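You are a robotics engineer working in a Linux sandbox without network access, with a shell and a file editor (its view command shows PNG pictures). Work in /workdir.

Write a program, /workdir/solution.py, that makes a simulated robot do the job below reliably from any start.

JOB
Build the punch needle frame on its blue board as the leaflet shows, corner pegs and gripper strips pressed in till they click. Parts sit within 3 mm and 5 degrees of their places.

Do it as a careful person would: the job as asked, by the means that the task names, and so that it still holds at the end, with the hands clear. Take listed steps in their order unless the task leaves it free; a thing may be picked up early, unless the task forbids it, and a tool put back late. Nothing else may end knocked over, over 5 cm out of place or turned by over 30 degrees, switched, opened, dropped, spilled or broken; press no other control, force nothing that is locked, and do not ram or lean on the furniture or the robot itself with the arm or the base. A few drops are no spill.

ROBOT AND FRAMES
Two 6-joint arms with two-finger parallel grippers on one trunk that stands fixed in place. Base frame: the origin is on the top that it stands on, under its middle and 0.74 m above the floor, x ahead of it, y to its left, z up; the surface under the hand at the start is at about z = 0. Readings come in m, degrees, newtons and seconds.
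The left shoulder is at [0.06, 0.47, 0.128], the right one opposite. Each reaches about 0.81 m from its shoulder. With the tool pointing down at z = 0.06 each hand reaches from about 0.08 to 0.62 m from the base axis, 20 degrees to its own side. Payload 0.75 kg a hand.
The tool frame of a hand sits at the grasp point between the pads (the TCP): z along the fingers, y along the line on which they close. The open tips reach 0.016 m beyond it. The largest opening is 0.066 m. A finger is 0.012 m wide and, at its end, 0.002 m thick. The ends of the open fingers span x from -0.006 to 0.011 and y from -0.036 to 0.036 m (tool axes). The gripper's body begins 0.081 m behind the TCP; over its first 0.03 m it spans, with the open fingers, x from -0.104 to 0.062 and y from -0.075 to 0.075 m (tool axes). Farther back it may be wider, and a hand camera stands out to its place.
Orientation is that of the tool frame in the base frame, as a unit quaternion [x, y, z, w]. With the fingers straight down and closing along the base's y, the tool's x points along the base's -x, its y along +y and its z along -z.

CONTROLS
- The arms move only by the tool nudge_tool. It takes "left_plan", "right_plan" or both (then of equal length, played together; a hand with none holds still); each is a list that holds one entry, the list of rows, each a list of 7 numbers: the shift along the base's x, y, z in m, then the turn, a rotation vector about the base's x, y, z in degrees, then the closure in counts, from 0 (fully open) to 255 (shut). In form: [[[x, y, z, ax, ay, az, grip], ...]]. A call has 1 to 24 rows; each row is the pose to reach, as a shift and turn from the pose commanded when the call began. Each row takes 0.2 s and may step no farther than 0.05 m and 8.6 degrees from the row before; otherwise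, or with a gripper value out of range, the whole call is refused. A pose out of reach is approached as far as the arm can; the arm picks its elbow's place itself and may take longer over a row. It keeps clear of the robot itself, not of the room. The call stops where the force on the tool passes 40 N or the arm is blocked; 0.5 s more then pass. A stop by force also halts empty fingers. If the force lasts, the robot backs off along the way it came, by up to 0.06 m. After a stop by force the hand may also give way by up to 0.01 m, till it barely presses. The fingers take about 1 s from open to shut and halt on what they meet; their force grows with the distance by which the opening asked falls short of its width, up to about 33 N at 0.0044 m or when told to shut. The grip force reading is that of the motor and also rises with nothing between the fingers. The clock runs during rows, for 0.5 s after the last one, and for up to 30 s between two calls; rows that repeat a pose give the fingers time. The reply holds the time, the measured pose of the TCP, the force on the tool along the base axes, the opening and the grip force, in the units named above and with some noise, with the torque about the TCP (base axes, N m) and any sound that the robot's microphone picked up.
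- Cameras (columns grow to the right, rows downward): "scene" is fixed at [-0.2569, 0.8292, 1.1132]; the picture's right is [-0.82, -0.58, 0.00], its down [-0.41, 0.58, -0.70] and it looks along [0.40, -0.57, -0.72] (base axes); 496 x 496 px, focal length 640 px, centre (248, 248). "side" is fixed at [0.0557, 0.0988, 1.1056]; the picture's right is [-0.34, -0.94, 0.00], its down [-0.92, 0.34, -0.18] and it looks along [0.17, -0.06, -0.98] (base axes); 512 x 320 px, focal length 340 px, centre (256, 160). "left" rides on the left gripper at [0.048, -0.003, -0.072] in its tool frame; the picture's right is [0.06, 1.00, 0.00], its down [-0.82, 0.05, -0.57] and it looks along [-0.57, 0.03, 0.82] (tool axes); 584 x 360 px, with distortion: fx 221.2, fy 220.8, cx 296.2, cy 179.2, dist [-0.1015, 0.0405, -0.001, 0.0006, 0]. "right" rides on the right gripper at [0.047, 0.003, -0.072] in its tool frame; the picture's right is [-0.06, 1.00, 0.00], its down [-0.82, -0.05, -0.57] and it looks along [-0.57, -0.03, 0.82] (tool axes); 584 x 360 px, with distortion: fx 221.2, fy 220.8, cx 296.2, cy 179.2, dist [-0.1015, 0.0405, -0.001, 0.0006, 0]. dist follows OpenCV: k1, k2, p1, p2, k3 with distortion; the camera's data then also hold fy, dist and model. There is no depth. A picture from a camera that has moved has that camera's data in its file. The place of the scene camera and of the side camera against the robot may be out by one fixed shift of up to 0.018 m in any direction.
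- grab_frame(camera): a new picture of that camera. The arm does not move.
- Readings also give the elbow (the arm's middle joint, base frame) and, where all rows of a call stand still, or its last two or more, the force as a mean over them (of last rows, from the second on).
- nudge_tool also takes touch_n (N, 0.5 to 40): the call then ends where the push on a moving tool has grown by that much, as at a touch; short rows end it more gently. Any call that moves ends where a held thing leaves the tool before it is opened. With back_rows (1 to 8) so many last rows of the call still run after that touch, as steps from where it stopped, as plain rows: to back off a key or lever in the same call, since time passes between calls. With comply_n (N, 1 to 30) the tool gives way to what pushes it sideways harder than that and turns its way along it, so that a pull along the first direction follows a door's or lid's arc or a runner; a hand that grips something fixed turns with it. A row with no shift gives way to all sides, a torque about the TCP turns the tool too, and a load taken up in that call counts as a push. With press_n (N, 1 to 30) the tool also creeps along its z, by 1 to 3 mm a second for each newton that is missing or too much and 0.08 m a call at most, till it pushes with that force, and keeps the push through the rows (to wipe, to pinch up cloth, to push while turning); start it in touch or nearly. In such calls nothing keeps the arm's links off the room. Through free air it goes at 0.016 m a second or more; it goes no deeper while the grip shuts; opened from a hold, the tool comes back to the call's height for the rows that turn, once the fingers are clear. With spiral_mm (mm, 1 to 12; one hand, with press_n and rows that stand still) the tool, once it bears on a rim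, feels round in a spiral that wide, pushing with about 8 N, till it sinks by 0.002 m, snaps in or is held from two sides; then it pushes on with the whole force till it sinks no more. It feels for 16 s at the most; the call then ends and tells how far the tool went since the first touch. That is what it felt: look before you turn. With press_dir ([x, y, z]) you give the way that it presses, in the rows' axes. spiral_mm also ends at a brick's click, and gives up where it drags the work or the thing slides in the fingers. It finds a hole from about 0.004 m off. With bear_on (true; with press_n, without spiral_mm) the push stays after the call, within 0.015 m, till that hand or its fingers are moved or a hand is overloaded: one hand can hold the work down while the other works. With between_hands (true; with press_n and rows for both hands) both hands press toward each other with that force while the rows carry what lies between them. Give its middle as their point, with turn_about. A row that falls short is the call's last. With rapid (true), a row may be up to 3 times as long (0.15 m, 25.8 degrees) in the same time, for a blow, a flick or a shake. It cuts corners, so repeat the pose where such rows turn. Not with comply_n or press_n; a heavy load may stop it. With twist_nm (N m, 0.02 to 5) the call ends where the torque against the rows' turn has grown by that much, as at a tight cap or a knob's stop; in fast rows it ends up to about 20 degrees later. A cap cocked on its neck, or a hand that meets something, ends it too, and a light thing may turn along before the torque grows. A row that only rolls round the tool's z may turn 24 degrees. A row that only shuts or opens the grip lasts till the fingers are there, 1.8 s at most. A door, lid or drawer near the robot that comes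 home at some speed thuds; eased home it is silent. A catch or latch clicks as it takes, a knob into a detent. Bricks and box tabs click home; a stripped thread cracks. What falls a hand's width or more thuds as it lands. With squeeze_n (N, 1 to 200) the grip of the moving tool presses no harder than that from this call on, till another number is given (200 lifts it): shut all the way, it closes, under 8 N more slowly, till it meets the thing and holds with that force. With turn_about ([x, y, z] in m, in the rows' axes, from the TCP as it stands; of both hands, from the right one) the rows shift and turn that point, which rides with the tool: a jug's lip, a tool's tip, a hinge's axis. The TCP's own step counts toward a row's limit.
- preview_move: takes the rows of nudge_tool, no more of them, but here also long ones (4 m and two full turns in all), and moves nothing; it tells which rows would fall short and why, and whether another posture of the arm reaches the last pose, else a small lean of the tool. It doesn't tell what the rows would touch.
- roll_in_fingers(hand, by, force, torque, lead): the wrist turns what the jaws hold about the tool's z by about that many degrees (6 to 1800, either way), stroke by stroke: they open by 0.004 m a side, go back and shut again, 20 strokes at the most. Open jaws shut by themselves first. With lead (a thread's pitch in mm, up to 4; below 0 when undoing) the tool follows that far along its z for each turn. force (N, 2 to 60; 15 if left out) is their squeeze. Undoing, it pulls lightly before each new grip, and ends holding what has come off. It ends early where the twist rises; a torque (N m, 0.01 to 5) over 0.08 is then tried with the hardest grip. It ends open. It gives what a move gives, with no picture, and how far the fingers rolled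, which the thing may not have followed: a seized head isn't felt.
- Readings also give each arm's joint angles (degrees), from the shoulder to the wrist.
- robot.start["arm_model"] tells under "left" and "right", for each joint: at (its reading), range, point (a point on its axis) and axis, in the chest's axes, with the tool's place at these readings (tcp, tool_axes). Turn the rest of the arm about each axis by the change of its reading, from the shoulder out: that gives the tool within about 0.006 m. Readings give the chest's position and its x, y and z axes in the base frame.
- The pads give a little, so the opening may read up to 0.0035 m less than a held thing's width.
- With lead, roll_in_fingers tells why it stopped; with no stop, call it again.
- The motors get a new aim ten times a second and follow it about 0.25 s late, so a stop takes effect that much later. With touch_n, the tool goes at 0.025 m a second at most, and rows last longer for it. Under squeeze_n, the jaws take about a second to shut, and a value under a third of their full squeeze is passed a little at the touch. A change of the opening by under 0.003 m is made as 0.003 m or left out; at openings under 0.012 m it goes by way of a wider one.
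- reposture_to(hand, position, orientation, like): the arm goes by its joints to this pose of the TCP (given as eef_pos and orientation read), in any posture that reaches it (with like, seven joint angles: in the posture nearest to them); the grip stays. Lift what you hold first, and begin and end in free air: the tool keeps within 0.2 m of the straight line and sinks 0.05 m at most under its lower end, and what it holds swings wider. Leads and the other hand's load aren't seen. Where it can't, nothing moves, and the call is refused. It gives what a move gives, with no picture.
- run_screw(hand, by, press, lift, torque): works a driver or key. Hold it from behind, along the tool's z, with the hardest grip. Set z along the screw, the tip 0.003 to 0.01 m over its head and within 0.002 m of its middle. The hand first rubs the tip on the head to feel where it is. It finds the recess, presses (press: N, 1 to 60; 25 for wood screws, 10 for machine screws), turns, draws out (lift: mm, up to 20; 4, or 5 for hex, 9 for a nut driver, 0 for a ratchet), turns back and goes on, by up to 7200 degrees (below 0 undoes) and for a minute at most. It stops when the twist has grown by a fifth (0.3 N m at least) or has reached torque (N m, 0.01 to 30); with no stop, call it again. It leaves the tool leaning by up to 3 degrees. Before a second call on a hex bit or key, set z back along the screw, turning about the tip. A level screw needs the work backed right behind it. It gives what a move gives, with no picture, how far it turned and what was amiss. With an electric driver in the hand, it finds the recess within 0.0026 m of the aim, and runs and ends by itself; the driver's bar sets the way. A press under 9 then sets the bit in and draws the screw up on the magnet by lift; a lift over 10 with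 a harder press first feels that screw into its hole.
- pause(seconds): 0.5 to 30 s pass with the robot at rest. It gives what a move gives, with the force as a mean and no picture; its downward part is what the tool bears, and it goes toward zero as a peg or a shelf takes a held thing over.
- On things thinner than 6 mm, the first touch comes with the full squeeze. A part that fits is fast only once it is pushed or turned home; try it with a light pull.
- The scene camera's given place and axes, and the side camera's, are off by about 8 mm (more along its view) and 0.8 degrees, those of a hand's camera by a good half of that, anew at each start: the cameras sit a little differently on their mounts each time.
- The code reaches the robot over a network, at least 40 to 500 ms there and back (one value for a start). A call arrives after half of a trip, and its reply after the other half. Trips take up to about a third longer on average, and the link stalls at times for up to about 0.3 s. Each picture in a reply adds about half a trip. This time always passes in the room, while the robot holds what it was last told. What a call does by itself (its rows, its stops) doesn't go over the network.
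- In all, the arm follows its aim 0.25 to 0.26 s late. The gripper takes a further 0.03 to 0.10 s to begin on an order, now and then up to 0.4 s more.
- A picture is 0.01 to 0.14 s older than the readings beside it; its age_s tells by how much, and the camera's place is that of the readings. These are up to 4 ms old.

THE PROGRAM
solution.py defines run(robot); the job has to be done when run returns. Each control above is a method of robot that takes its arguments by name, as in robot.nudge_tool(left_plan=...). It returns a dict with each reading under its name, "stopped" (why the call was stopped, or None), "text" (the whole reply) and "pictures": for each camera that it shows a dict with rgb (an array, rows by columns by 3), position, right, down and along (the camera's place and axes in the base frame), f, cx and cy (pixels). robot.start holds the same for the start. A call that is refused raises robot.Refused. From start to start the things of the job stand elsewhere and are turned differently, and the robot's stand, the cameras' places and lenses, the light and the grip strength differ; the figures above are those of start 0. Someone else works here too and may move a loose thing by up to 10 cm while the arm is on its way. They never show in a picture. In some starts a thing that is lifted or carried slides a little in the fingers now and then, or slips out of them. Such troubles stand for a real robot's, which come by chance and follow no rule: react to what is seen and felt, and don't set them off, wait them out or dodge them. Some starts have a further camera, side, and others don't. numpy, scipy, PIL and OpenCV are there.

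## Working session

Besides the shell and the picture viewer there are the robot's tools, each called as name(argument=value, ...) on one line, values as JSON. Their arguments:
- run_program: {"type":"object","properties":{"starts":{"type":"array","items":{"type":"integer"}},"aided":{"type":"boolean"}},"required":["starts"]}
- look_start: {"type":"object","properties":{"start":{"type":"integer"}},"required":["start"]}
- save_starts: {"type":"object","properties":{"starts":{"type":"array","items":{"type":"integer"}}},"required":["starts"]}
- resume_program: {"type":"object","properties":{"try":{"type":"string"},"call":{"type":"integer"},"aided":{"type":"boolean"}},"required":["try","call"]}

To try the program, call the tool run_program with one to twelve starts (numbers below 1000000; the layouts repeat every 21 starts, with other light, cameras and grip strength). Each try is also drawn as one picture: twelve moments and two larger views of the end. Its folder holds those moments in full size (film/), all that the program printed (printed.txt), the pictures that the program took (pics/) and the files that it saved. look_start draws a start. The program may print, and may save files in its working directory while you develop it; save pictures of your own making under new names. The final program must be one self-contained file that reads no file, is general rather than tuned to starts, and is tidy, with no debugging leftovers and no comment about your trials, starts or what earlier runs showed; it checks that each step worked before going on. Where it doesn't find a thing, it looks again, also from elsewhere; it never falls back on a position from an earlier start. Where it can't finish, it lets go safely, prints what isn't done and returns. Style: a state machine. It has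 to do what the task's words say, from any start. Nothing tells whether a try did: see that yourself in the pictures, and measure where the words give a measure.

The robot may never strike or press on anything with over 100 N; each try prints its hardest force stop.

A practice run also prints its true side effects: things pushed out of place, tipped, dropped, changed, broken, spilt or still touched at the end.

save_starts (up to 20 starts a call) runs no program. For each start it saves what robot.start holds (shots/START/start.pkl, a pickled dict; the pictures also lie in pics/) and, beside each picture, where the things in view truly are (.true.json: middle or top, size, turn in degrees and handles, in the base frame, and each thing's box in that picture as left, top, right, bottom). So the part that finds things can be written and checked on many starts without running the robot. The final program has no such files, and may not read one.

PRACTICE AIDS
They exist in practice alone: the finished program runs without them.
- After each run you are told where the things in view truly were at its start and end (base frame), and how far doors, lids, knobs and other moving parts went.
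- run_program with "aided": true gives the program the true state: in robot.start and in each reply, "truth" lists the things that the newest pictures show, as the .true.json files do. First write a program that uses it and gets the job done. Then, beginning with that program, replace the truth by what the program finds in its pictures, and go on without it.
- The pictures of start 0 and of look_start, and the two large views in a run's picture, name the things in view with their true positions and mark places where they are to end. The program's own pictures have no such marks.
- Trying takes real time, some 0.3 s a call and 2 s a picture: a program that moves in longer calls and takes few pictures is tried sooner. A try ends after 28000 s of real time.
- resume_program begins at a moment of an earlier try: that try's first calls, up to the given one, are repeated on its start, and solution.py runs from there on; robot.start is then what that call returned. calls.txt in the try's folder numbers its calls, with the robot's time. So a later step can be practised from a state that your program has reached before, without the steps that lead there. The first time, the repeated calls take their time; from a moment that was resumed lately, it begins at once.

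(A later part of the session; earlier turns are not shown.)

View /workdir/v/a.png

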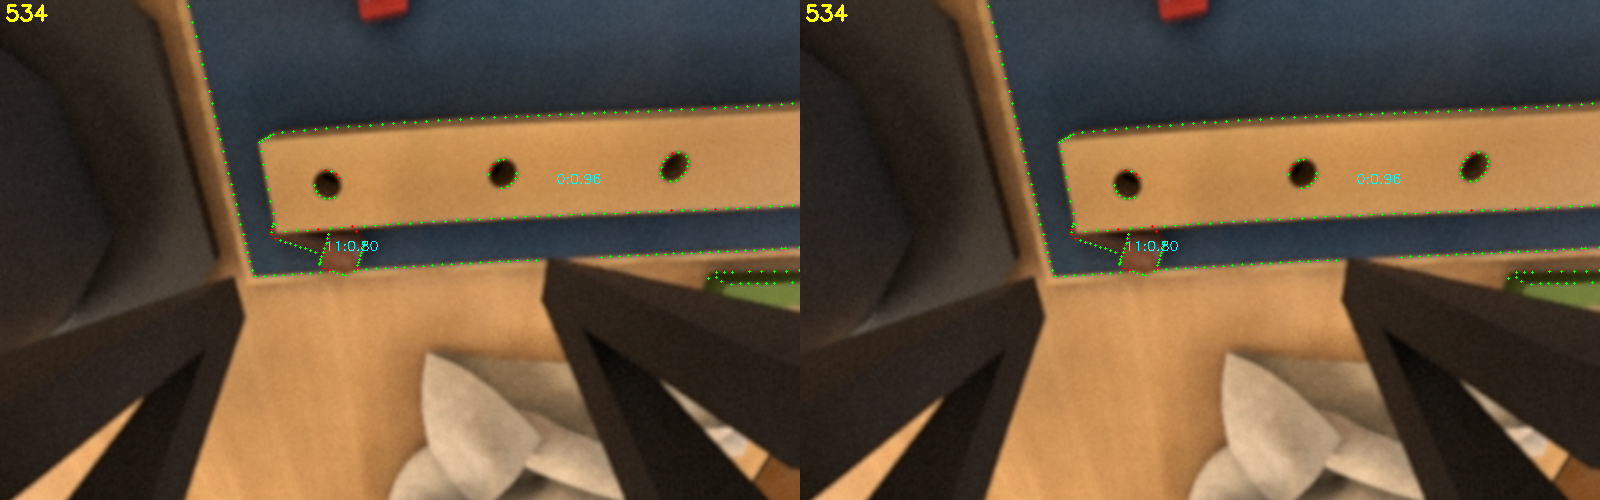

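```bash
cd /workdir && wc -l src/*.py && cat src/k_job.py
```

```text
    90 src/a_math.py
   199 src/b_shapes.py
   161 src/c_arm.py
   276 src/d_vision.py
   315 src/e_world.py
   211 src/f_find.py
   276 src/g_plan.py
   226 src/h_hand.py
   151 src/i_frame.py
   105 src/j_tactics.py
   443 src/k_job.py
  2453 total

# ------------------------------------------------------------------ the job

SURVEY_VIEWS = ((0.28, 0.02, -90, 15), (0.28, 0.16, -90, 0), (0.3, 0.3, -90, 0), (0.3, 0.44, -90, 0),
                (0.42, 0.36, 0, 0), (0.38, 0.1, 0, 10), (0.2, 0.14, 0, 0), (0.09, 0.17, 0, -10))
SEARCH_PLACES = np.array([(x, y, 0.01) for x in (0.03, 0.15, 0.27, 0.39, 0.5) for y in np.linspace(-0.6, 0.6, 9)])
PINS_SHOWN, PROUD = 0.003, 0.0015
MOST_STEPS, MOST_SETBACKS, MOST_SEARCHES = 500, 50, 150


class Job:
    """The state machine. Each state is a method that does one step, checks it and returns the next state.

    survey -> choose -> check | search | examine | pick | hand_over | set_down | fit | gauge | adjust | nudge | press
    -> choose ... -> inspect -> finish. A setback in any state leads to recover, and from there to choose again."""

    def __init__(self, robot):
        arms = {name: Arm(robot, name) for name in HANDS}
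        self.world, self.palette = World(arms, robot.start), Palette()
        self.planner, self.frame = Planner(self.world), Frame(self.world)
        self.tactics = Tactics(self.world, self.planner, self.frame)
        self.hands = {name: Hand(arms[name], self.world, self.planner, self.palette) for name in HANDS}
        for name, hand in self.hands.items():
            hand.other = self.hands[other_hand(name)]
        self.searches, self.setbacks, self.inspections = np.zeros(len(SEARCH_PLACES)), 0, 0

    def run(self, state):
        for _ in range(MOST_STEPS):
            if state is None or self.setbacks > MOST_SETBACKS:
                break
            try:
                state = state()
            except Setback as setback:
                print(f"Setback: {setback}.")
                self.setbacks += 1
                state = self.recover
        self.finish()

    def view(self, target, distance, *facings):
        """Takes a picture of the target, from above or from one of these sides, with the hand that can do it best."""
        move = cheapest(self.planner.best_view(target, distance, unit(facing)) for facing in facings or [Z])
        if move:
            hand = self.hands[move.hand]
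            hand.approach(hand.raised(move.goal) if hand.load else move.goal)
            return hand.look()

    def survey(self):
        """Sweeps the bench with both hand cameras, and finds the board and the parts."""
        world, sweeps = self.world, []
        for hand in self.hands.values():
            sweeps.append([])
            for x, y, yaw, slant in SURVEY_VIEWS:
                jitter = world.rng.uniform(-0.005, 0.005, 3) * min(self.setbacks, 4)
                hand.approach(viewpoint((x, y * hand.side, 0) + jitter, yaw * hand.side * DEG, 0.32, slant * DEG))
                sweeps[-1].append(hand.snap())
            world.learn_mount(sweeps[-1])
        pictures = sum(sweeps, [])
        for picture in pictures:
            world.observe(picture)
        if not find_board(world, pictures):
            raise Setback("the board was not found")
        for sweep in sweeps:
            lock_on_board(world, sweep)
        for picture in pictures:
            world.observe(picture)
        find_parts(world, pictures)
        for picture in pictures:
            world.observe(picture)
        self.frame.choose_site()
        return self.choose

    def choose(self):
        """Decides from what is known what has to be done next."""
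        world, frame = self.world, self.frame
        if frame.site is None:
            return self.survey
        frame.review()
        load = next((part for part in world.parts if part.holder), None)
        for part in frame.parts() + ([] if load else world.loose_parts()):
            if part.missed >= 2:
                return partial(self.check, part)
        if load:
            return self.choose_for_load(load)
        if not frame.step():
            return self.inspect
        for part in world.parts:
            wanted = part.kind == frame.step()[0].kind and not any(other.kind == part.kind for other in world.loose_parts())
            if part.T is None and (wanted or part.last_pose is not None):
                return partial(self.search, part)
        for slot in frame.step():
            if slot.part:
                return self.choose_remedy(slot)
        for part in world.loose_parts():
            if part.kind == frame.step()[0].kind and "strip" in part.kind and not part.pins_known:
                return partial(self.examine, part)
        move, part = self.tactics.next_pick()
        if not move:
            for part in world.loose_parts():
                if part.kind == frame.step()[0].kind:
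                    part.missed = 2
            raise Setback(f"no way to bring a {frame.step()[0].kind} to its place was found")
        return partial(self.pick, part, move)

    def choose_remedy(self, slot):
        """A part that is in its slot but not home is helped there, or else taken out for a new try."""
        part = slot.part
        if slot.kind == "long bar":
            return partial(self.adjust, slot)
        if slot.kind == "short bar":
            if slot.tries < 4 and abs(part.T[2, 1]) < 5 * DEG and self.frame.misfit(slot, part)[2] < BAR_HEIGHT / 2 + 2 * LEVEL:
                return partial(self.nudge, slot)
        elif slot.kind == "peg" or slot.tries < 2:
            return partial(self.press, slot)
        part.placed = part.pins_known = False
        slot.part, slot.tries = None, 0
        return partial(self.pick, part, self.tactics.fetching(part))

    def choose_for_load(self, part):
        """A held part goes to its slot or to the other hand; it is set down where neither will do or it can't be made out."""
        fitting, slot = self.tactics.fitting(part)
        options = [(fitting, partial(self.fit, slot)), (self.tactics.handing(part), self.hand_over)] if part.missed < 4 else []
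        if not options or cheapest(options)[0].cost > DETOUR:
            options.append((self.tactics.setting_down(part), self.set_down))
        move, state = cheapest(options)
        if not move:
            raise Setback(f"no place for the {part.kind} in hand was found")
        return partial(state, part, move)

    def check(self, part):
        """Looks from two sides at a part that pictures have failed to show. Unless it is pinned or plainly there, it is sought anew."""
        world, pictures, across = self.world, [], turn(Z * heading(part.T)) @ Y
        pinned = any(slot.part is part and self.frame.is_pinned(slot) for slot in self.frame.slots)
        for side in (1, -1):
            if part.placed:
                self.frame.loosen(scale=2)
            else:
                world.loosen(part, MOVED[part.kind])
            pictures += filter(None, [self.view(part.T[:3, 3], 0.18, Z + 0.4 * side * across)])
        part.missed = 0
        if not pinned and (not pictures or put_to_test(world, pictures, part, part.T)[0] < (GOOD if part.placed else SURE)):
            world.forget(part)
            find_parts(world, pictures)
        return self.choose

    def search(self, part):
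        """Looks for a part, first round its last place and then wherever it has looked least."""
        if self.searches.sum() > MOST_SEARCHES:
            return None
        centre = (self.world.board.T if part.last_pose is None else part.last_pose)[:3, 3]
        pictures = []
        for index in np.argsort(norm(SEARCH_PLACES - centre, axis=1) + 0.2 * self.searches)[:2]:
            self.searches[index] += 1
            pictures += filter(None, [self.view(SEARCH_PLACES[index], 0.23)])
        find_parts(self.world, pictures)
        return self.choose

    def examine(self, part):
        """Finds which face of a strip bears the pins."""
        rolls, ribbing = [pose(R=turn(X * quarter * np.pi / 2)) for quarter in range(4)], np.zeros(4)
        for distance, side in ((0.14, 1), (0.14, -1), (0.12, 0)):
            across = unit(np.cross(Z, part.T[:3, 0]))
            picture = self.view(part.T[:3, 3], distance, Z + side * across)
            if picture and not self.world.is_there(part):
                return self.choose
            if picture:
                ribbing = np.maximum(ribbing, [picture.ribbing(part.shape, part.T @ roll) for roll in rolls])
            if ribbing.max() > 2 * PINS_SHOWN:
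                break
        face = rolls[ribbing.argmax()] if ribbing.max() > PINS_SHOWN else side_up(part.T) @ rolls[2]
        part.T, part.pins_known = part.T @ face, True
        self.world.loosen(part, six(0.001, 0.01))
        return self.choose

    def pick(self, part, move):
        """Goes over a part, plans anew from the close view, and takes it."""
        for _ in range(3):
            if not move:
                raise Setback(f"the fingers have no room round the {part.kind}")
            hand, planned = self.hands[move.hand], backed(part.T @ move.grasp.tool, HOVER)
            hand.approach(planned)
            hand.see(part)
            move = self.tactics.fetching(part, [hand.name])
            if move and (abs(step_between(planned, backed(part.T @ move.grasp.tool, HOVER))) < six(0.02, 0.3)).all():
                hand.take(part, move)
                hand.slide(hand.raised(hand.T))
                hand.look()
                break
        return self.choose

    def hand_over(self, part, move):
        giver, taker = self.hands[part.holder], self.hands[move.hand]
        taker.park()
        giver.travel(move.goal @ inverse(part.T))
        giver.see(part)
        taker.travel(backed(self.world.locate(part)[0] @ move.grasp.tool, 2 * HOVER))
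        taker.open_to(0.05)
        taker.slide(backed(self.world.locate(part)[0] @ move.grasp.tool, HOVER))
        taker.see(part)
        opening = part.width + 0.02
        taker.take(part, move)
        giver.open_to(opening)
        giver.slide(backed(giver.T, HOVER))
        giver.look()
        taker.look()
        giver.slide(backed(giver.T, HOVER))
        giver.park()
        return self.choose

    def set_down(self, part, move):
        hand = self.hands[part.holder]
        aim = lambda height: shifted(move.goal, Z * height) @ inverse(part.T)
        hand.other.park()
        hand.travel(aim(0.03))
        hand.look()
        hand.slide(aim(0.002), stride=0.008)
        hand.settle(aim(0.001), carry(part.T, MARKS[part.kind]), 0.0015, tries=3, scale=np.diag([0.5, 0.5, 1]))
        hand.let_go(move.opening)
        corners = carry(part.T, part.shape.corners)
        part.T, part.moves = shifted(part.T, -Z * (corners[:, 2] - ground(self.world, corners)).min().clip(0)), part.moves + 1
        hand.open_to(FULL_OPENING)
        hand.see(part)
        return self.choose

    def aim_for(self, slot, part, move):
        """The tool's pose for the held part standing at some height over its seat, by the latest looks."""
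        spin = pose(R=self.frame.seat(slot)[:3, :3].T @ move.goal[:3, :3])
        return lambda height, offset=np.eye(4): self.frame.seat(slot) @ pose(Z * height) @ offset @ spin @ inverse(part.T)

    def fit(self, slot, part, move):
        """Brings the held part into its slot, and presses it in if it is to click."""
        hand, aim, entry = self.hands[part.holder], self.aim_for(slot, part, move), ENTRY[slot.kind]
        hand.other.park()
        if slot.kind != "peg":
            hand.look_about(aim(entry))
        hand.travel(aim(entry + 0.025))
        hand.see(part)
        if any(host.part.missed for host in slot.hosts):
            raise Setback("the frame is not where it was")
        hand.arm.clicked = False
        if slot.kind == "long bar":
            self.lay(hand, aim)
        elif slot.kind == "short bar":
            self.lap(hand, slot, aim)
        elif self.insert(hand, partial(aim, entry)):
            hand.push_till_click(12 if slot.kind == "peg" else 4, hand.T[2, 3] - aim(-0.003)[2, 3])
        elif slot.kind == "peg":
            hand.slide(aim(entry + 0.016), stride=0.006)
            raise Setback("the peg didn't find its hole")
        slot.clicked = hand.arm.clicked
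        return self.release(hand, slot, move.opening)

    def lay(self, hand, aim):
        hand.slide(aim(0.004))
        for _ in range(2):
            hand.look()
            marks, axes = carry(hand.load.T, MARKS["long bar"]), self.frame.site[:3, :3]
            hand.settle(aim(0.0015), marks, 0.0004, tries=8, scale=axes * (0.5, 1, 0.2))

    def lap(self, hand, slot, aim):
        """Lowers a short bar between the walls of both notches, a little off along its length. It comes in rolled,
        so that its lower edge finds the outer walls and draws the long bars into line."""
        frame, part, out = self.frame, hand.load, -np.sign(slot.nominal[0, 3])
        seat, skew, edge = frame.seat(slot), frame.skew(slot), pose((0, out * BAR_WIDTH / 2, -BAR_HEIGHT / 2))
        slot.lead = min((1, -1), key=lambda lead: self.planner.best_pick([BUILDER], replace(part, T=seat), end_pushes(part, -lead)).cost)
        along, slack = slot.lead * (0.004 + abs(frame.notch_gaps(slot, seat)[:, 0]).max()), abs(skew) * SHORT_NOTCH

        def at(push, depth, roll):
            across = push - depth * np.tan(roll * DEG)
            return aim(BAR_HEIGHT - depth, flat(along, out * across, 0, skew) @ edge @ pose(R=turn(-X * out * roll * DEG)) @ inverse(edge))

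        marks = carry(inverse(aim(0)) @ seat @ edge, MARKS[part.kind])
        hand.slide(shifted(at(-0.005 - slack, 0, 18), 0.007 * Z))
        hand.look()
        hand.line_up(at(-0.005 - slack, 0, 18), marks, 0.001)
        hand.lower(at(-0.005 - slack, 0, 18), marks, 0.004, 3)
        hand.slide(at(0.0022 + slack, 0.0055, 18), stride=0.0015)
        hand.lower(at(0.0022 + slack, 0, 18), marks, 0.0035, 2)
        hand.slide(*(at(0.003 + slack, depth, roll) for depth, roll in ((0.0055, 10), (0.0062, 4), (0.0078, 0), (0.01, 0))), stride=0.0015)
        frame.loosen(seat[:3, 1] * out * (0.0025 + slack))
        if hand.height_over(aim(BAR_HEIGHT), marks) > -0.004:
            raise Setback("the short bar didn't go between the walls of the notches")

    def insert(self, hand, aim):
        """Feels a peg into its hole or a strip into its groove, trying a little aside after a miss; true if it went in."""
        part = hand.load
        attempts, depth, leans = (8, 0.0022, 3) if part.kind == "peg" else (3, 0.0015, 2)
        for attempt in range(attempts):
            for height in (0.016, 0.005) if attempt else (0.005,):
                hand.slide(shifted(aim(), Z * height), stride=0.006)
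                hand.look()
            marks, aside = carry(part.T, MARKS[part.kind]), turn(Z * 2.4 * attempt) @ X * 0.0007 * (attempt > 1)
            hand.line_up(shifted(aim(), aside), marks, 0.0005)
            hand.lower(aim(), marks, 0.0022, leans)
            self.frame.loosen(scale=0.3)
            hand.look()
            if hand.arm.clicked or hand.height_over(aim(), marks) < -depth:
                return True
        return False

    def release(self, hand, slot, opening):
        """Leaves the held part in the slot, and looks how the frame stands now."""
        slot.part, hand.load.placed = hand.load, True
        hand.let_go(opening)
        self.frame.loosen()
        return self.look_back(hand, slot)

    def look_back(self, hand, slot):
        hand.open_to(FULL_OPENING)
        if slot.clicked:
            self.world.attach(slot.part, self.frame.seat(slot), slot.hosts[0].part)
        elif slot.hosts:
            self.world.loosen(slot.part, UNSEATED[slot.kind], slot.part.T[:3, :3])
        hand.look()
        if slot.kind == "long bar":
            hand.slide(shifted(hand.T, Z * 0.04))
            hand.look()
        return self.choose if slot.clicked or slot.kind in ("long bar", "peg") else partial(self.gauge, slot)

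    def gauge(self, slot):
        """Looks at a short bar or a strip from its side, which shows how far down its ends are."""
        part, seat = slot.part, self.frame.seat(slot)
        part.T = flat(*part.T[:2, 3], seat[2, 3] + UNSEATED[slot.kind][2], heading(part.T))
        self.world.loosen(part, UNSEATED[slot.kind], part.T[:3, :3])
        self.view(seat[:3, 3], 0.15, Z + 0.9 * seat[:3, 1], Z - 0.9 * seat[:3, 1])
        self.world.is_there(part)
        return self.choose

    def adjust(self, slot):
        """Shifts the second long bar where it lies till it is in line with the first."""
        part, slot.tries = slot.part, slot.tries + 1
        move = self.planner.best_pick(HANDS, part, beam_grasps(part, np.eye(4)))
        if not move:
            raise Setback("the fingers have no room round the long bar")
        hand = self.hands[move.hand]
        hand.approach(backed(part.T @ move.grasp.tool, HOVER))
        hand.see(part)
        goal = max((goal for _, goal in self.frame.goals(slot)), key=lambda T: T[:3, 0] @ part.T[:3, 0])
        hand.take(part, move)
        self.lay(hand, self.aim_for(slot, part, Move(goal=goal)))
        return self.release(hand, slot, move.opening)

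    def nudge(self, slot):
        """Pushes a short bar along with the shut fingers till its notches drop over the long bars."""
        frame, part, slot.tries = self.frame, slot.part, slot.tries + 1
        part.T = frame.bar_pose(slot)

        def shortfalls():
            gaps = frame.notch_gaps(slot, part.T)
            return gaps[gaps[:, 2] <= max(gaps[:, 2].min(), -LEVEL), 0]

        way = np.sign(shortfalls().mean() - 0.001 * slot.lead)
        move = self.planner.best_pick(HANDS, part, end_pushes(part, way))
        if not move:
            raise Setback("the fingers have no room at the end of the short bar")
        hand, aim = self.hands[move.hand], lambda: part.T @ move.grasp.tool
        hand.approach(backed(aim(), HOVER))
        hand.see(part)
        hand.close()
        hand.slide(backed(aim(), 0.018))
        hand.look()
        hand.slide(aim(), stride=0.006)
        hand.settle(aim(), FINGER_TIP[None], 0.0008, tries=4)
        along, distance = way * levelled(part.T)[:3, 0], max(0, *way * shortfalls())
        end = shifted(aim(), along * (RUN_UP + distance + 0.001 + 0.001 * slot.tries))
        hand.slide(end, stride=0.0015)
        hand.slide(shifted(end, -RUN_UP * along), backed(end, HOVER))
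        part.T = shifted(part.T, along * distance)
        frame.loosen()
        return self.look_back(hand, slot)

    def press(self, slot):
        """Presses a peg or a strip home with the shut fingertips."""
        part, slot.tries = slot.part, slot.tries + 1
        move = self.planner.best_pick(HANDS, part, fingertip_presses(part))
        if not move:
            raise Setback(f"the fingers have no room over the {part.kind}")
        hand = self.hands[move.hand]
        aim = lambda: part.T @ move.grasp.tool
        hand.approach(backed(aim(), HOVER))
        hand.see(part)
        hand.close()
        hand.arm.clicked = False
        hand.slide(backed(aim(), 0.012))
        hand.look()
        hand.slide(backed(aim(), 0.004), stride=0.004)
        hand.settle(backed(aim(), 0.003), FINGER_TIP[None], 0.001, tries=4)
        hand.push_till_click(24, self.frame.misfit(slot, part)[2] + 0.009)
        slot.clicked |= hand.arm.clicked
        hand.slide(backed(hand.T, HOVER))
        self.frame.loosen()
        return self.look_back(hand, slot)

    def recover(self):
        """Frees the hands from whatever they ran into; a hand that has its load keeps it."""
        for hand in sorted(self.hands.values(), key=lambda hand: hand.load is not None):
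            hand.arm.rest()
            hand.take_readings()
            hand.check_load()
            low = hand.raised(hand.T)[2, 3] > hand.T[2, 3] + 0.01
            if low and self.frame.parts():
                self.frame.loosen()
            if hand.load:
                hand.slide(hand.raised(hand.T))
                self.world.loosen(hand.load, SLIPPED)
                hand.look()
            elif low or norm(hand.T[:3, 3] - hand.other.T[:3, 3]) < 0.1:
                hand.open_to(hand.arm.width + 0.012)
                hand.slide(backed(hand.T, HOVER))
        return self.choose

    def inspect(self):
        """Looks the whole frame over from its sides. What has clicked but stands proud now is pressed again."""
        frame = self.frame
        fastened = [slot for slot in frame.slots if slot.clicked]
        for slot in fastened:
            self.world.loosen(slot.part, six(PROUD * Z, 0))
        for bar in frame.longs + frame.shorts:
            seat = frame.seat(bar)
            self.view(seat[:3, 3], 0.17, Z + 0.9 * seat[:3, 1], Z - 0.9 * seat[:3, 1])
        frame.review()
        for slot in fastened:
            if slot.part and slot.tries < 3 and frame.misfit(slot, slot.part)[2] > PROUD:
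                return partial(self.press, slot)
        self.inspections += 1
        return self.choose if frame.undone() or (self.inspections < 3 and any(part.missed >= 2 for part in frame.parts())) else None

    def finish(self):
        """Puts down what is still held, takes the hands clear, and tells what isn't done."""
        for hand in self.hands.values():
            try:
                move = hand.load and self.tactics.setting_down(hand.load)
                if move:
                    self.set_down(hand.load, move)
                hand.park()
            except Setback as setback:
                print(f"Setback: {setback}.")
        undone = [slot.kind for slot in self.frame.undone()]
        print("Not done: " + ", ".join(undone) + "." if undone else "The frame is built.")


def run(robot):
    job = Job(robot)
    job.run(job.survey)
```

```bash
cd /workdir && cat src/g_plan.py src/j_tactics.py
```

```text
# ------------------------------------------------------------------ planning

CARRY_HEIGHT, HOVER, RUN_UP = 0.062, 0.045, 0.005
HALF_TURN = pose(R=turn(Z * np.pi))
CAMERA_PLACE, SIGHT = np.array([0.047, 0, -0.071]), turn(-Y * 16 * DEG) @ Z
FINGER_LEVELS = np.array([0, 3, 6, 10, 14, 19, 25, 32, 42, 55]) / 1000
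PALM = np.array([*itertools.product((-0.035, 0.03), (-0.075, 0.075), (-0.081, -0.111)),
                 *itertools.product((-0.104, -0.05, 0.062), (-0.03, 0.03), (-0.081, -0.111, -0.16)),
                 *itertools.product((0.035, 0.065), (-0.022, 0.022), (-0.066,))])


def finger_points(opening):
    back, along, out, side = np.meshgrid(FINGER_LEVELS, np.linspace(0, 1, 4), (0, 1), (1, -1))
    x = -0.0014 - 0.367 * back + along * (0.0098 + 0.567 * back)
    return np.stack([x, side * (opening / 2 + out * (0.002 + 0.438 * back)), FINGER_TIP[2] - back], -1).reshape(-1, 3)


def hand_points(opening):
    return np.vstack([finger_points(opening), PALM])


def backed(T, distance):
    return shifted(T, -distance * T[:3, 2])


def other_hand(hand):
    return HANDS[1 - HANDS.index(hand)]


@dataclass
class Grasp:
    """The tool's pose in a part's frame, and the part's width between the pads."""
    tool: np.ndarray
    width: float
    cost: float = 0.0


def tips_at(point, R):
    return pose(point, R) @ pose(-FINGER_TIP)


def side_up(T):
    """The quarter turns about a bar's or a strip's length that bring its z to the face that lies up."""
    return pose(R=turn(X * np.pi / 2 * round(np.arctan2(-T[2, 1], T[2, 2]) / (np.pi / 2))))


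def beam_grasps(part, up, at_end=False):
    """Grasps across a bar or a strip from the face `up`. A short strip is best held with both its ends in view."""
    length, width, height = abs(up[:3, :3].T @ part.shape.high)
    depth, fuss = (0.015, 40) if "bar" in part.kind else (0.005, 70)
    best = np.array((0.042, -0.042) if at_end else 0.012 * (part.kind == "short strip"))
    return [Grasp(up @ flat(0, 0, 0, flip) @ tips_at((-offset, 0, height - depth), turn(Y * pitch * DEG) @ DOWN), 2 * width,
                  abs(offset - best).min() * fuss + abs(pitch) / 20)
            for offset in np.array([-60, -42, -24, -12, 0, 12, 24, 42, 60]) / 1000 if abs(offset) < length - 0.012
            for flip in (0, np.pi) for pitch in (0, 15, -15, 30, -30)]


PEG_LYING = pose(R=turn(Y * np.pi / 2))
PEG_DEPTHS = ((0.0048, 0.0), (0.0028, 1.5))


def shank_grasps():
    """Grasps of a lying peg by its shank, with its head free on the camera's side."""
    return [Grasp(inverse(PEG_LYING) @ pose(R=turn(X * roll * DEG)) @ tips_at((-0.010, 0, -depth), turn(Z * np.pi) @ DOWN),
                  2 * SHANK_RADIUS, abs(roll) / 25 + cost) for roll in (0, 10, -10, 20, -20) for depth, cost in PEG_DEPTHS]


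def lying_peg_grasps():
    """Any grasps of a lying peg: across its head, across its shank or from end to end."""
    places = ((HEAD_LENGTH / 2, 0, 2 * HEAD_RADIUS), (-0.010, 0, 2 * SHANK_RADIUS), (-0.015, 0, 2 * SHANK_RADIUS),
              ((HEAD_LENGTH - SHANK_LENGTH) / 2, np.pi / 2, HEAD_LENGTH + SHANK_LENGTH))
    return [Grasp(inverse(PEG_LYING) @ pose((along, 0, 0), turn(X * roll * DEG) @ turn(Z * (yaw + flip))) @
                  tips_at(-depth * Z, turn(Y * pitch * DEG) @ DOWN), width, (abs(pitch) + abs(roll)) / 25 + 0.3 * bool(yaw) + cost)
            for along, yaw, width in places for flip in (0, np.pi) for depth, cost in PEG_DEPTHS
            for pitch in ((0,) if yaw else (0, 20, -20, 35, -35)) for roll in ((0, 15, -15, 30, -30) if yaw else (0, 20, -20))]


def upright_peg_grasps(head_up=True, pitches=(0,)):
    """Grasps of a peg from the end that is up."""
    end, width = (pose(0.0035 * Z), 2 * HEAD_RADIUS) if head_up else (pose(-0.009 * Z, DOWN), 2 * SHANK_RADIUS)
    return [Grasp(end @ tips_at((0, 0, 0), turn(Z * yaw * DEG) @ turn(Y * pitch * DEG) @ DOWN), width)
            for yaw in range(0, 360, 45) for pitch in pitches]


def any_grasps(part):
    """Grasps for moving a part as it lies."""
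    if part.kind != "peg":
        return beam_grasps(part, side_up(part.T))
    return lying_peg_grasps() if abs(part.T[2, 2]) < 0.9 else upright_peg_grasps(part.T[2, 2] > 0, (40, -40))


def fingertip_presses(part):
    """Poses of the shut fingers on the middle of a part's top."""
    return [Grasp(tips_at(Z * part.shape.high[2], turn(Z * yaw * DEG) @ DOWN), 0.0) for yaw in range(0, 360, 45)]


def end_pushes(part, way):
    """Poses of the shut fingers with one of their edges a little short of a bar's end, to push it that way along its x."""
    start, (root, far, near, outer, shoulder) = part.shape.high * (-way, 0, 1) - way * RUN_UP * X, finger_lines(0, 0)
    return [Grasp(pose(start, turn(Z * np.pi * (way * side > 0)) @ DOWN) @ pose(-tip - (tip - top) * 0.012 / (top - tip)[2]), 0.0, cost)
            for side, tip, top, cost in ((1, near, shoulder, 0.0), (-1, far, root, 0.5))]


@dataclass
class Move:
    """A way to take a part, to set it down or to look at it."""
    cost: float = np.inf
    hand: str = None
    grasp: Grasp = None
    opening: float = None
    goal: np.ndarray = None

    def __bool__(self):
        return bool(np.isfinite(self.cost))


class Planner:
    """Chooses grasps and places that the arms reach and that leave the fingers room."""

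    def __init__(self, world):
        self.world, self.failures = world, {hand: [] for hand in HANDS}

    def posture(self, hand, T):
        errors = self.world.errors[hand]
        return self.world.chains[hand].inverse(shifted(T, -errors[BASE][:3])) - errors[OFFSET]

    def awkwardness(self, hand, *poses):
        """The cost of being near a joint's limit, of being stretched out, and of poses that the arm has failed to reach."""
        postures = np.array([self.posture(hand, T) for T in poses])
        margin = joint_margin(postures)
        if margin < 0:
            return np.inf
        failures = sum(any(norm(T[:3, 3] - F[:3, 3]) < 0.03 and np.sum(T[:3, :3] * F[:3, :3]) > 2.9 for T in poses) for F in self.failures[hand])
        return max(0, 1 - margin / 0.25) ** 2 + (max(0, 48 * DEG - postures[:, 2].min()) / (15 * DEG)) ** 2 + 2 * failures

    def robot_gap(self, points):
        """From each point to the mast and the arms' feet."""
        height, gaps = points[..., 2], [norm(points[..., :2], axis=-1) - 0.045]
        for chain in self.world.chains.values():
            away = norm(points[..., :2] - chain.shoulder[:2], axis=-1)
            gaps.append(away - np.interp(height, (0.02, 0.03, 0.08, 0.1, 0.14, 0.2), (0.105, 0.08, 0.08, 0.095, 0.095, 0.07)))
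        return np.min(gaps, axis=0)

    def scenery_gap(self, points):
        """From each point to the zones of the leaflet behind the board and of the cloths beyond its ends."""
        if self.world.board.T is None:
            return np.ones(points.shape[:-1])
        u, v, height = np.moveaxis(carry(inverse(self.world.board.T), points), -1, 0)
        leaflet = np.maximum(BOARD_HALF[0] + 0.035 + 0.35 * height - u, abs(points[..., 1]) - 0.37)
        cloths = np.maximum.reduce([BOARD_HALF[1] + 0.05 - abs(v), abs(u) - 0.12, height - np.where(v > 0, 0.1, 0.06)])
        return np.minimum(leaflet, cloths)

    def fixture_gap(self, points):
        return np.minimum(self.robot_gap(points), self.scenery_gap(points))

    def part_gap(self, points, ignore, reach=0.03):
        """From each point to the rack and to the parts that lie about, as far as `reach`."""
        gap = np.full(len(points), reach)
        for body in self.world.bodies:
            if body.T is not None and not body.holder and body is not ignore:
                local = carry(inverse(body.T), points)
                near = ((local > body.shape.low - reach) & (local < body.shape.high + reach)).all(1)
                if near.any():
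                    gap[near] = np.minimum(gap[near], body.shape.distance(local[near]))
        return gap

    def strain(self, hand, T, width, part):
        """What speaks against the hand standing at T round a part, and the opening that leaves most room."""
        cost = self.awkwardness(hand, T, backed(T, HOVER))
        if not np.isfinite(cost):
            return cost, None
        room, opening = -1, None
        for spare in (0.009, 0.006, 0.004, 0.003, 0.002):
            if spare > room:
                points = carry(T, hand_points(width + 2 * spare))
                floor = (points[:, 2] - ground(self.world, points)).min()
                gap = min(spare, self.part_gap(points, part, 0.01).min(), 3 * floor)
                if gap > room:
                    room, opening = gap, width + 2 * spare
        to_robot, to_scenery = self.robot_gap(points).min(), self.scenery_gap(points).min()
        if room < 0.0008 or to_robot < -0.01 or to_scenery < -0.05:
            return np.inf, None
        return cost + (0.003 / room) ** 2 + (max(0, 0.015 - to_robot) / 0.007) ** 2 + (max(0, 0.015 - to_scenery) / 0.015) ** 2, opening

    def best_place(self, hand, part, grasp, goals, bound=np.inf):
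        """The best of the goals, each a cost and a pose of the part, for a part held in that grasp."""
        best = Move()
        if part.kind == "peg":
            grasp = replace(grasp, tool=inverse(hanging(inverse(grasp.tool), Z)))
        for cost, goal in sorted(goals, key=lambda g: g[0]):
            if cost < min(best.cost, bound):
                strain, opening = self.strain(hand, goal @ grasp.tool, grasp.width, part)
                if cost + strain < best.cost:
                    best = Move(cost + strain, hand, grasp, opening, goal)
        return best

    def best_pick(self, hands, part, grasps, goals=None):
        """The best hand and grasp for taking a part, with a view to the goals."""
        best = Move()
        for grasp, hand in itertools.product(sorted(grasps, key=lambda g: g.cost), hands):
            if grasp.cost < best.cost:
                cost, opening = self.strain(hand, part.T @ grasp.tool, grasp.width, part)
                cost += grasp.cost + 1.5 * sum(np.allclose(grasp.tool, tool) for tool in part.failed_grasps)
                if goals is not None and cost < best.cost:
                    cost += self.best_place(hand, part, grasp, goals, best.cost - cost).cost
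                if cost < best.cost:
                    best = Move(cost, hand, grasp, opening)
        return best

    def best_view(self, target, distance, facing=Z):
        """The best hand and pose for looking at the target from about that side."""
        best = Move()
        for aside, yaw, pitch, roll in itertools.product((0 * Z, X, -X, Y, -Y, Z), range(0, 360, 30), (16, 0, -15, -30, 30), (0, 20, -20)):
            way, R = unit(facing + 0.4 * aside), turn(Z * yaw * DEG) @ turn(Y * pitch * DEG) @ turn(X * roll * DEG) @ DOWN
            off_sight = (-way @ R - SIGHT) / (0.2, 0.6, 0.4)
            cost = norm(aside) + off_sight @ off_sight + abs(roll) / 50
            for hand in HANDS if cost < min(best.cost, 3) else ():
                T = pose(target + way * distance - R @ CAMERA_PLACE, R)
                total = cost + self.awkwardness(hand, T)
                if total < best.cost:
                    points = carry(T, hand_points(FULL_OPENING))
                    if points[:, 2].min() > 0.045 and self.fixture_gap(points).min() > 0.01:
                        best = Move(total, hand, goal=T)
        return best

    def best_meeting(self, part, grasps):
        """Where the other hand can best take a held part, with both tools leaning alike toward each other."""
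        giver, taker, held, best = part.holder, other_hand(part.holder), inverse(part.T), Move()
        points = hand_points(0.03)
        for grasp in sorted(grasps, key=lambda g: g.cost):
            palms = norm(carry(held, PALM)[:, None] - carry(grasp.tool, points), axis=2).min()
            fingers = norm(carry(held, finger_points(part.width))[:, None]
                           - carry(grasp.tool, np.vstack([finger_points(grasp.width + spare) for spare in (0, 0.016)])), axis=2).min()
            base = grasp.cost + (0.03 / palms) ** 4 + (0.006 / fingers) ** 4
            if base > min(best.cost, 12):
                continue
            down, across = unit(held[:3, 2] + grasp.tool[:3, 2]), unit(held[:3, 2] - grasp.tool[:3, 2])
            toward = Y * np.sign(self.world.chains[taker].shoulder[1])
            square = np.c_[toward, np.cross(-Z, toward), -Z] @ np.array([across, np.cross(down, across), down])
            lowest = np.vstack([carry(held, points), carry(grasp.tool, points), part.shape.corners])
            for x, y, yaw, lean in itertools.product((0.24, 0.29, 0.34), (-0.07, 0), (0, 25, -25), (0, 15, -15, -30)):
                cost = base + abs(yaw) / 100 + abs(lean) / 100 + 2 * abs(y + 0.07)
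                if cost < best.cost:
                    R = turn(Z * yaw * DEG) @ turn(Y * lean * DEG) @ square
                    T = pose((x, y, CARRY_HEIGHT + 0.01 - (lowest @ R[2]).min()), R)
                    cost += self.awkwardness(giver, T @ held, backed(T @ held, HOVER))
                    cost += self.awkwardness(taker, T @ grasp.tool, backed(T @ grasp.tool, HOVER))
                    if cost < best.cost:
                        best = Move(cost, taker, grasp, grasp.width + 0.016, T)
        return best

    def spots(self, part, hands, site, count=8):
        """Free level places, away from the frame's site and in reach of the hands, as (cost, x, y, yaw)."""
        cell, low = 0.005, np.array([0.0, -0.6])
        grid = np.dstack([*(low[:, None, None] + cell * np.indices((110, 250))), np.full((110, 250), 0.012)])
        edge = (abs(carry(inverse(self.world.board.T), grid)[..., :2]) - BOARD_HALF).max(-1)
        to_site = (abs(carry(inverse(site), grid)[..., :2]) - SITE_HALF).max(-1)
        free = np.minimum.reduce([self.part_gap(grid.reshape(-1, 3), part, 0.05).reshape(edge.shape),
                                  self.fixture_gap(grid), to_site, abs(edge) + 0.014])
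        centres = grid[::3, ::3, :2].reshape(-1, 2)
        costs = np.where(edge[::3, ::3].ravel() < 0, 0.0, 4.0 if part.kind == "long bar" else 0.6)
        costs += norm(centres - self.world.locate(part)[0][:2, 3], axis=1) + np.maximum(centres[:, 0] - 0.38, 0) * 20
        for hand in hands:
            radius = norm(centres - self.world.chains[hand].shoulder[:2], axis=1)
            costs += np.where((radius > 0.2) & (radius < 0.56), (np.maximum(radius - 0.45, 0) / 0.12) ** 2, np.inf)
        length, width = (SHANK_LENGTH, HEAD_RADIUS) if part.kind == "peg" else part.shape.high[:2]
        found = []
        for yaw in np.arange(0, 180, 15) * DEG:
            points = centres[:, None] + np.outer(np.linspace(-length, length, 15), turn(Z * yaw)[:2, 0])
            gaps = lookup(free.astype(np.float32), ((points - low) / cell)[..., ::-1]) - width
            room = np.minimum(gaps.min(1) * 1.6, gaps[:, 5:10].min(1))
            level = np.ptp(lookup(np.sign(edge).astype(np.float32), ((points - low) / cell)[..., ::-1]), axis=1) == 0
            total = np.where(level & (room > 0.014), costs + (0.02 / np.clip(room, 0.014, 0.035)) ** 2, np.inf)
            found.append((total.min(), *centres[total.argmin()], yaw))
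        return [spot for spot in sorted(found)[:count] if np.isfinite(spot[0])]

# ------------------------------------------------------------------ tactics

BUILDER, FEEDER = HANDS
DETOUR = 5.0


def cheapest(options):
    """The option, a move or a tuple that begins with one, that costs least."""
    return min(options, key=lambda option: (option[0] if isinstance(option, tuple) else option).cost)


def plus(move, cost):
    return replace(move, cost=move.cost + cost)


class Tactics:
    """Finds each part's way to its slot: straight there, by way of the other hand, or by way of a better place."""

    def __init__(self, world, planner, frame):
        self.world, self.planner, self.frame = world, planner, frame

    def free_slots(self, part):
        """The slots of the present step that this part could go into now."""
        return [slot for slot in self.frame.step() if slot.kind == part.kind and not slot.part
                and all(blocker is part for blocker in self.frame.blockers(slot))]

    def seats(self, part):
        return [goal for slot in self.free_slots(part) for goal in self.frame.goals(slot)]

    def resting_places(self, part, hand, up):
        """Poses on free ground, with the face `up` up, where the hand that needs the part next reaches it."""
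        next_hand = BUILDER if part.kind != "peg" and up[2, 2] > 0.5 else FEEDER
        goals = []
        for cost, x, y, yaw in self.planner.spots(part, {hand, next_hand}, self.frame.site):
            for T in (resting(self.world, part.kind, x, y, yaw + flip) for flip in (0, np.pi)):
                if part.kind == "peg":
                    tip = carry(T, MARKS["peg"][0])
                    goals += [(cost + 10, pose(tip, turn(-T[:3, 1] * 50 * DEG)) @ pose(-tip) @ T)]
                    cost += min(10, cheapest(Move(self.planner.awkwardness(FEEDER, T @ g.tool)) for g in shank_grasps()).cost)
                else:
                    T = shifted(T, Z * (abs(up[:3, 2] @ part.shape.high) - part.shape.high[2])) @ inverse(up)
                goals.append((cost, T))
        return goals

    def shifting(self, part, hands=HANDS):
        """The best way to take a part in order to set it down elsewhere."""
        up = np.eye(4) if part.kind == "peg" else side_up(part.T)
        moves = [self.planner.best_pick([hand], part, any_grasps(part), self.resting_places(part, hand, up))
                 for hand in hands if self.planner.best_pick([hand], part, any_grasps(part))]
        return plus(cheapest(moves + [Move()]), DETOUR * (1 + part.moves))

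    def fetching(self, part, hands=HANDS):
        """The best way to take a part, whether it is wanted now or only in the way."""
        planner, seats, feeder = self.planner, self.seats(part), [hand for hand in hands if hand == FEEDER]
        if not seats:
            direct = Move()
        elif part.kind != "peg":
            up = side_up(part.T)
            if up[2, 2] > 0.5:
                direct = planner.best_pick(hands, part, beam_grasps(part, up), seats)
            else:
                direct = planner.best_pick(hands, part, beam_grasps(part, up, at_end=True))
        elif part.T[2, 2] > 0.9:
            direct = planner.best_pick(hands, part, upright_peg_grasps(), seats)
        else:
            direct = planner.best_pick(feeder, part, shank_grasps() if part.T[2, 2] > -0.9 else [])
        return direct if direct.cost < DETOUR else cheapest([direct, self.shifting(part, hands)])

    def next_pick(self):
        """A part that is wanted; else one that blocks a slot; else a neighbour that leaves the fingers no room."""
        step, loose = self.frame.step(), self.world.loose_parts()
        wanted = [part for part in loose if part.kind == step[0].kind]
        groups = [[part for part in wanted if self.free_slots(part)], min(map(self.frame.blockers, step), key=len)]
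        crowded = [part.T for part in wanted + groups[1]] + [self.frame.seat(slot) for slot in step]
        nearness = lambda part: part.shape.distance(carry(inverse(part.T), np.array(crowded)[:, :3, 3])).min()
        groups += [[part] for part in sorted(loose, key=nearness) if part.kind != step[0].kind and nearness(part) < 0.05]
        for group in groups:
            move, part = cheapest([(self.fetching(part), part) for part in group] + [(Move(), None)])
            if move:
                return move, part
        return Move(), None

    def fitting(self, part):
        """The best slot for a held part, if the hand has it from above."""
        held = Grasp(inverse(part.T), part.width)
        slots = self.free_slots(part) if part.T[2, 2] < -0.8 else []
        return cheapest([(self.planner.best_place(part.holder, part, held, self.frame.goals(slot)), slot) for slot in slots] + [(Move(), None)])

    def handing(self, part):
        """The best way for the other hand to take a held part from above, or at least a quarter turn nearer to it."""
        taker, seats = other_hand(part.holder), self.seats(part)
        if part.T[2, 2] < -0.8 or not seats:
            return Move()
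        if part.kind == "peg":
            grasps = [g for g in upright_peg_grasps() if self.planner.best_place(taker, part, g, seats, DETOUR)]
        else:
            grasps = beam_grasps(part, np.eye(4) if part.T[2, 2] < 0.7 else pose(R=turn(X * np.pi / 2)))
        return self.planner.best_meeting(part, grasps)

    def setting_down(self, part):
        up = np.eye(4) if part.kind == "peg" else side_up(pose(R=DOWN) @ part.T)
        goals = [(cost + 500 * height, shifted(T, Z * height))
                 for cost, T in self.resting_places(part, part.holder, up) for height in (0, 0.004, 0.008, 0.016)]
        return plus(self.planner.best_place(part.holder, part, Grasp(inverse(part.T), part.width), goals), DETOUR * (1 + part.moves))
```

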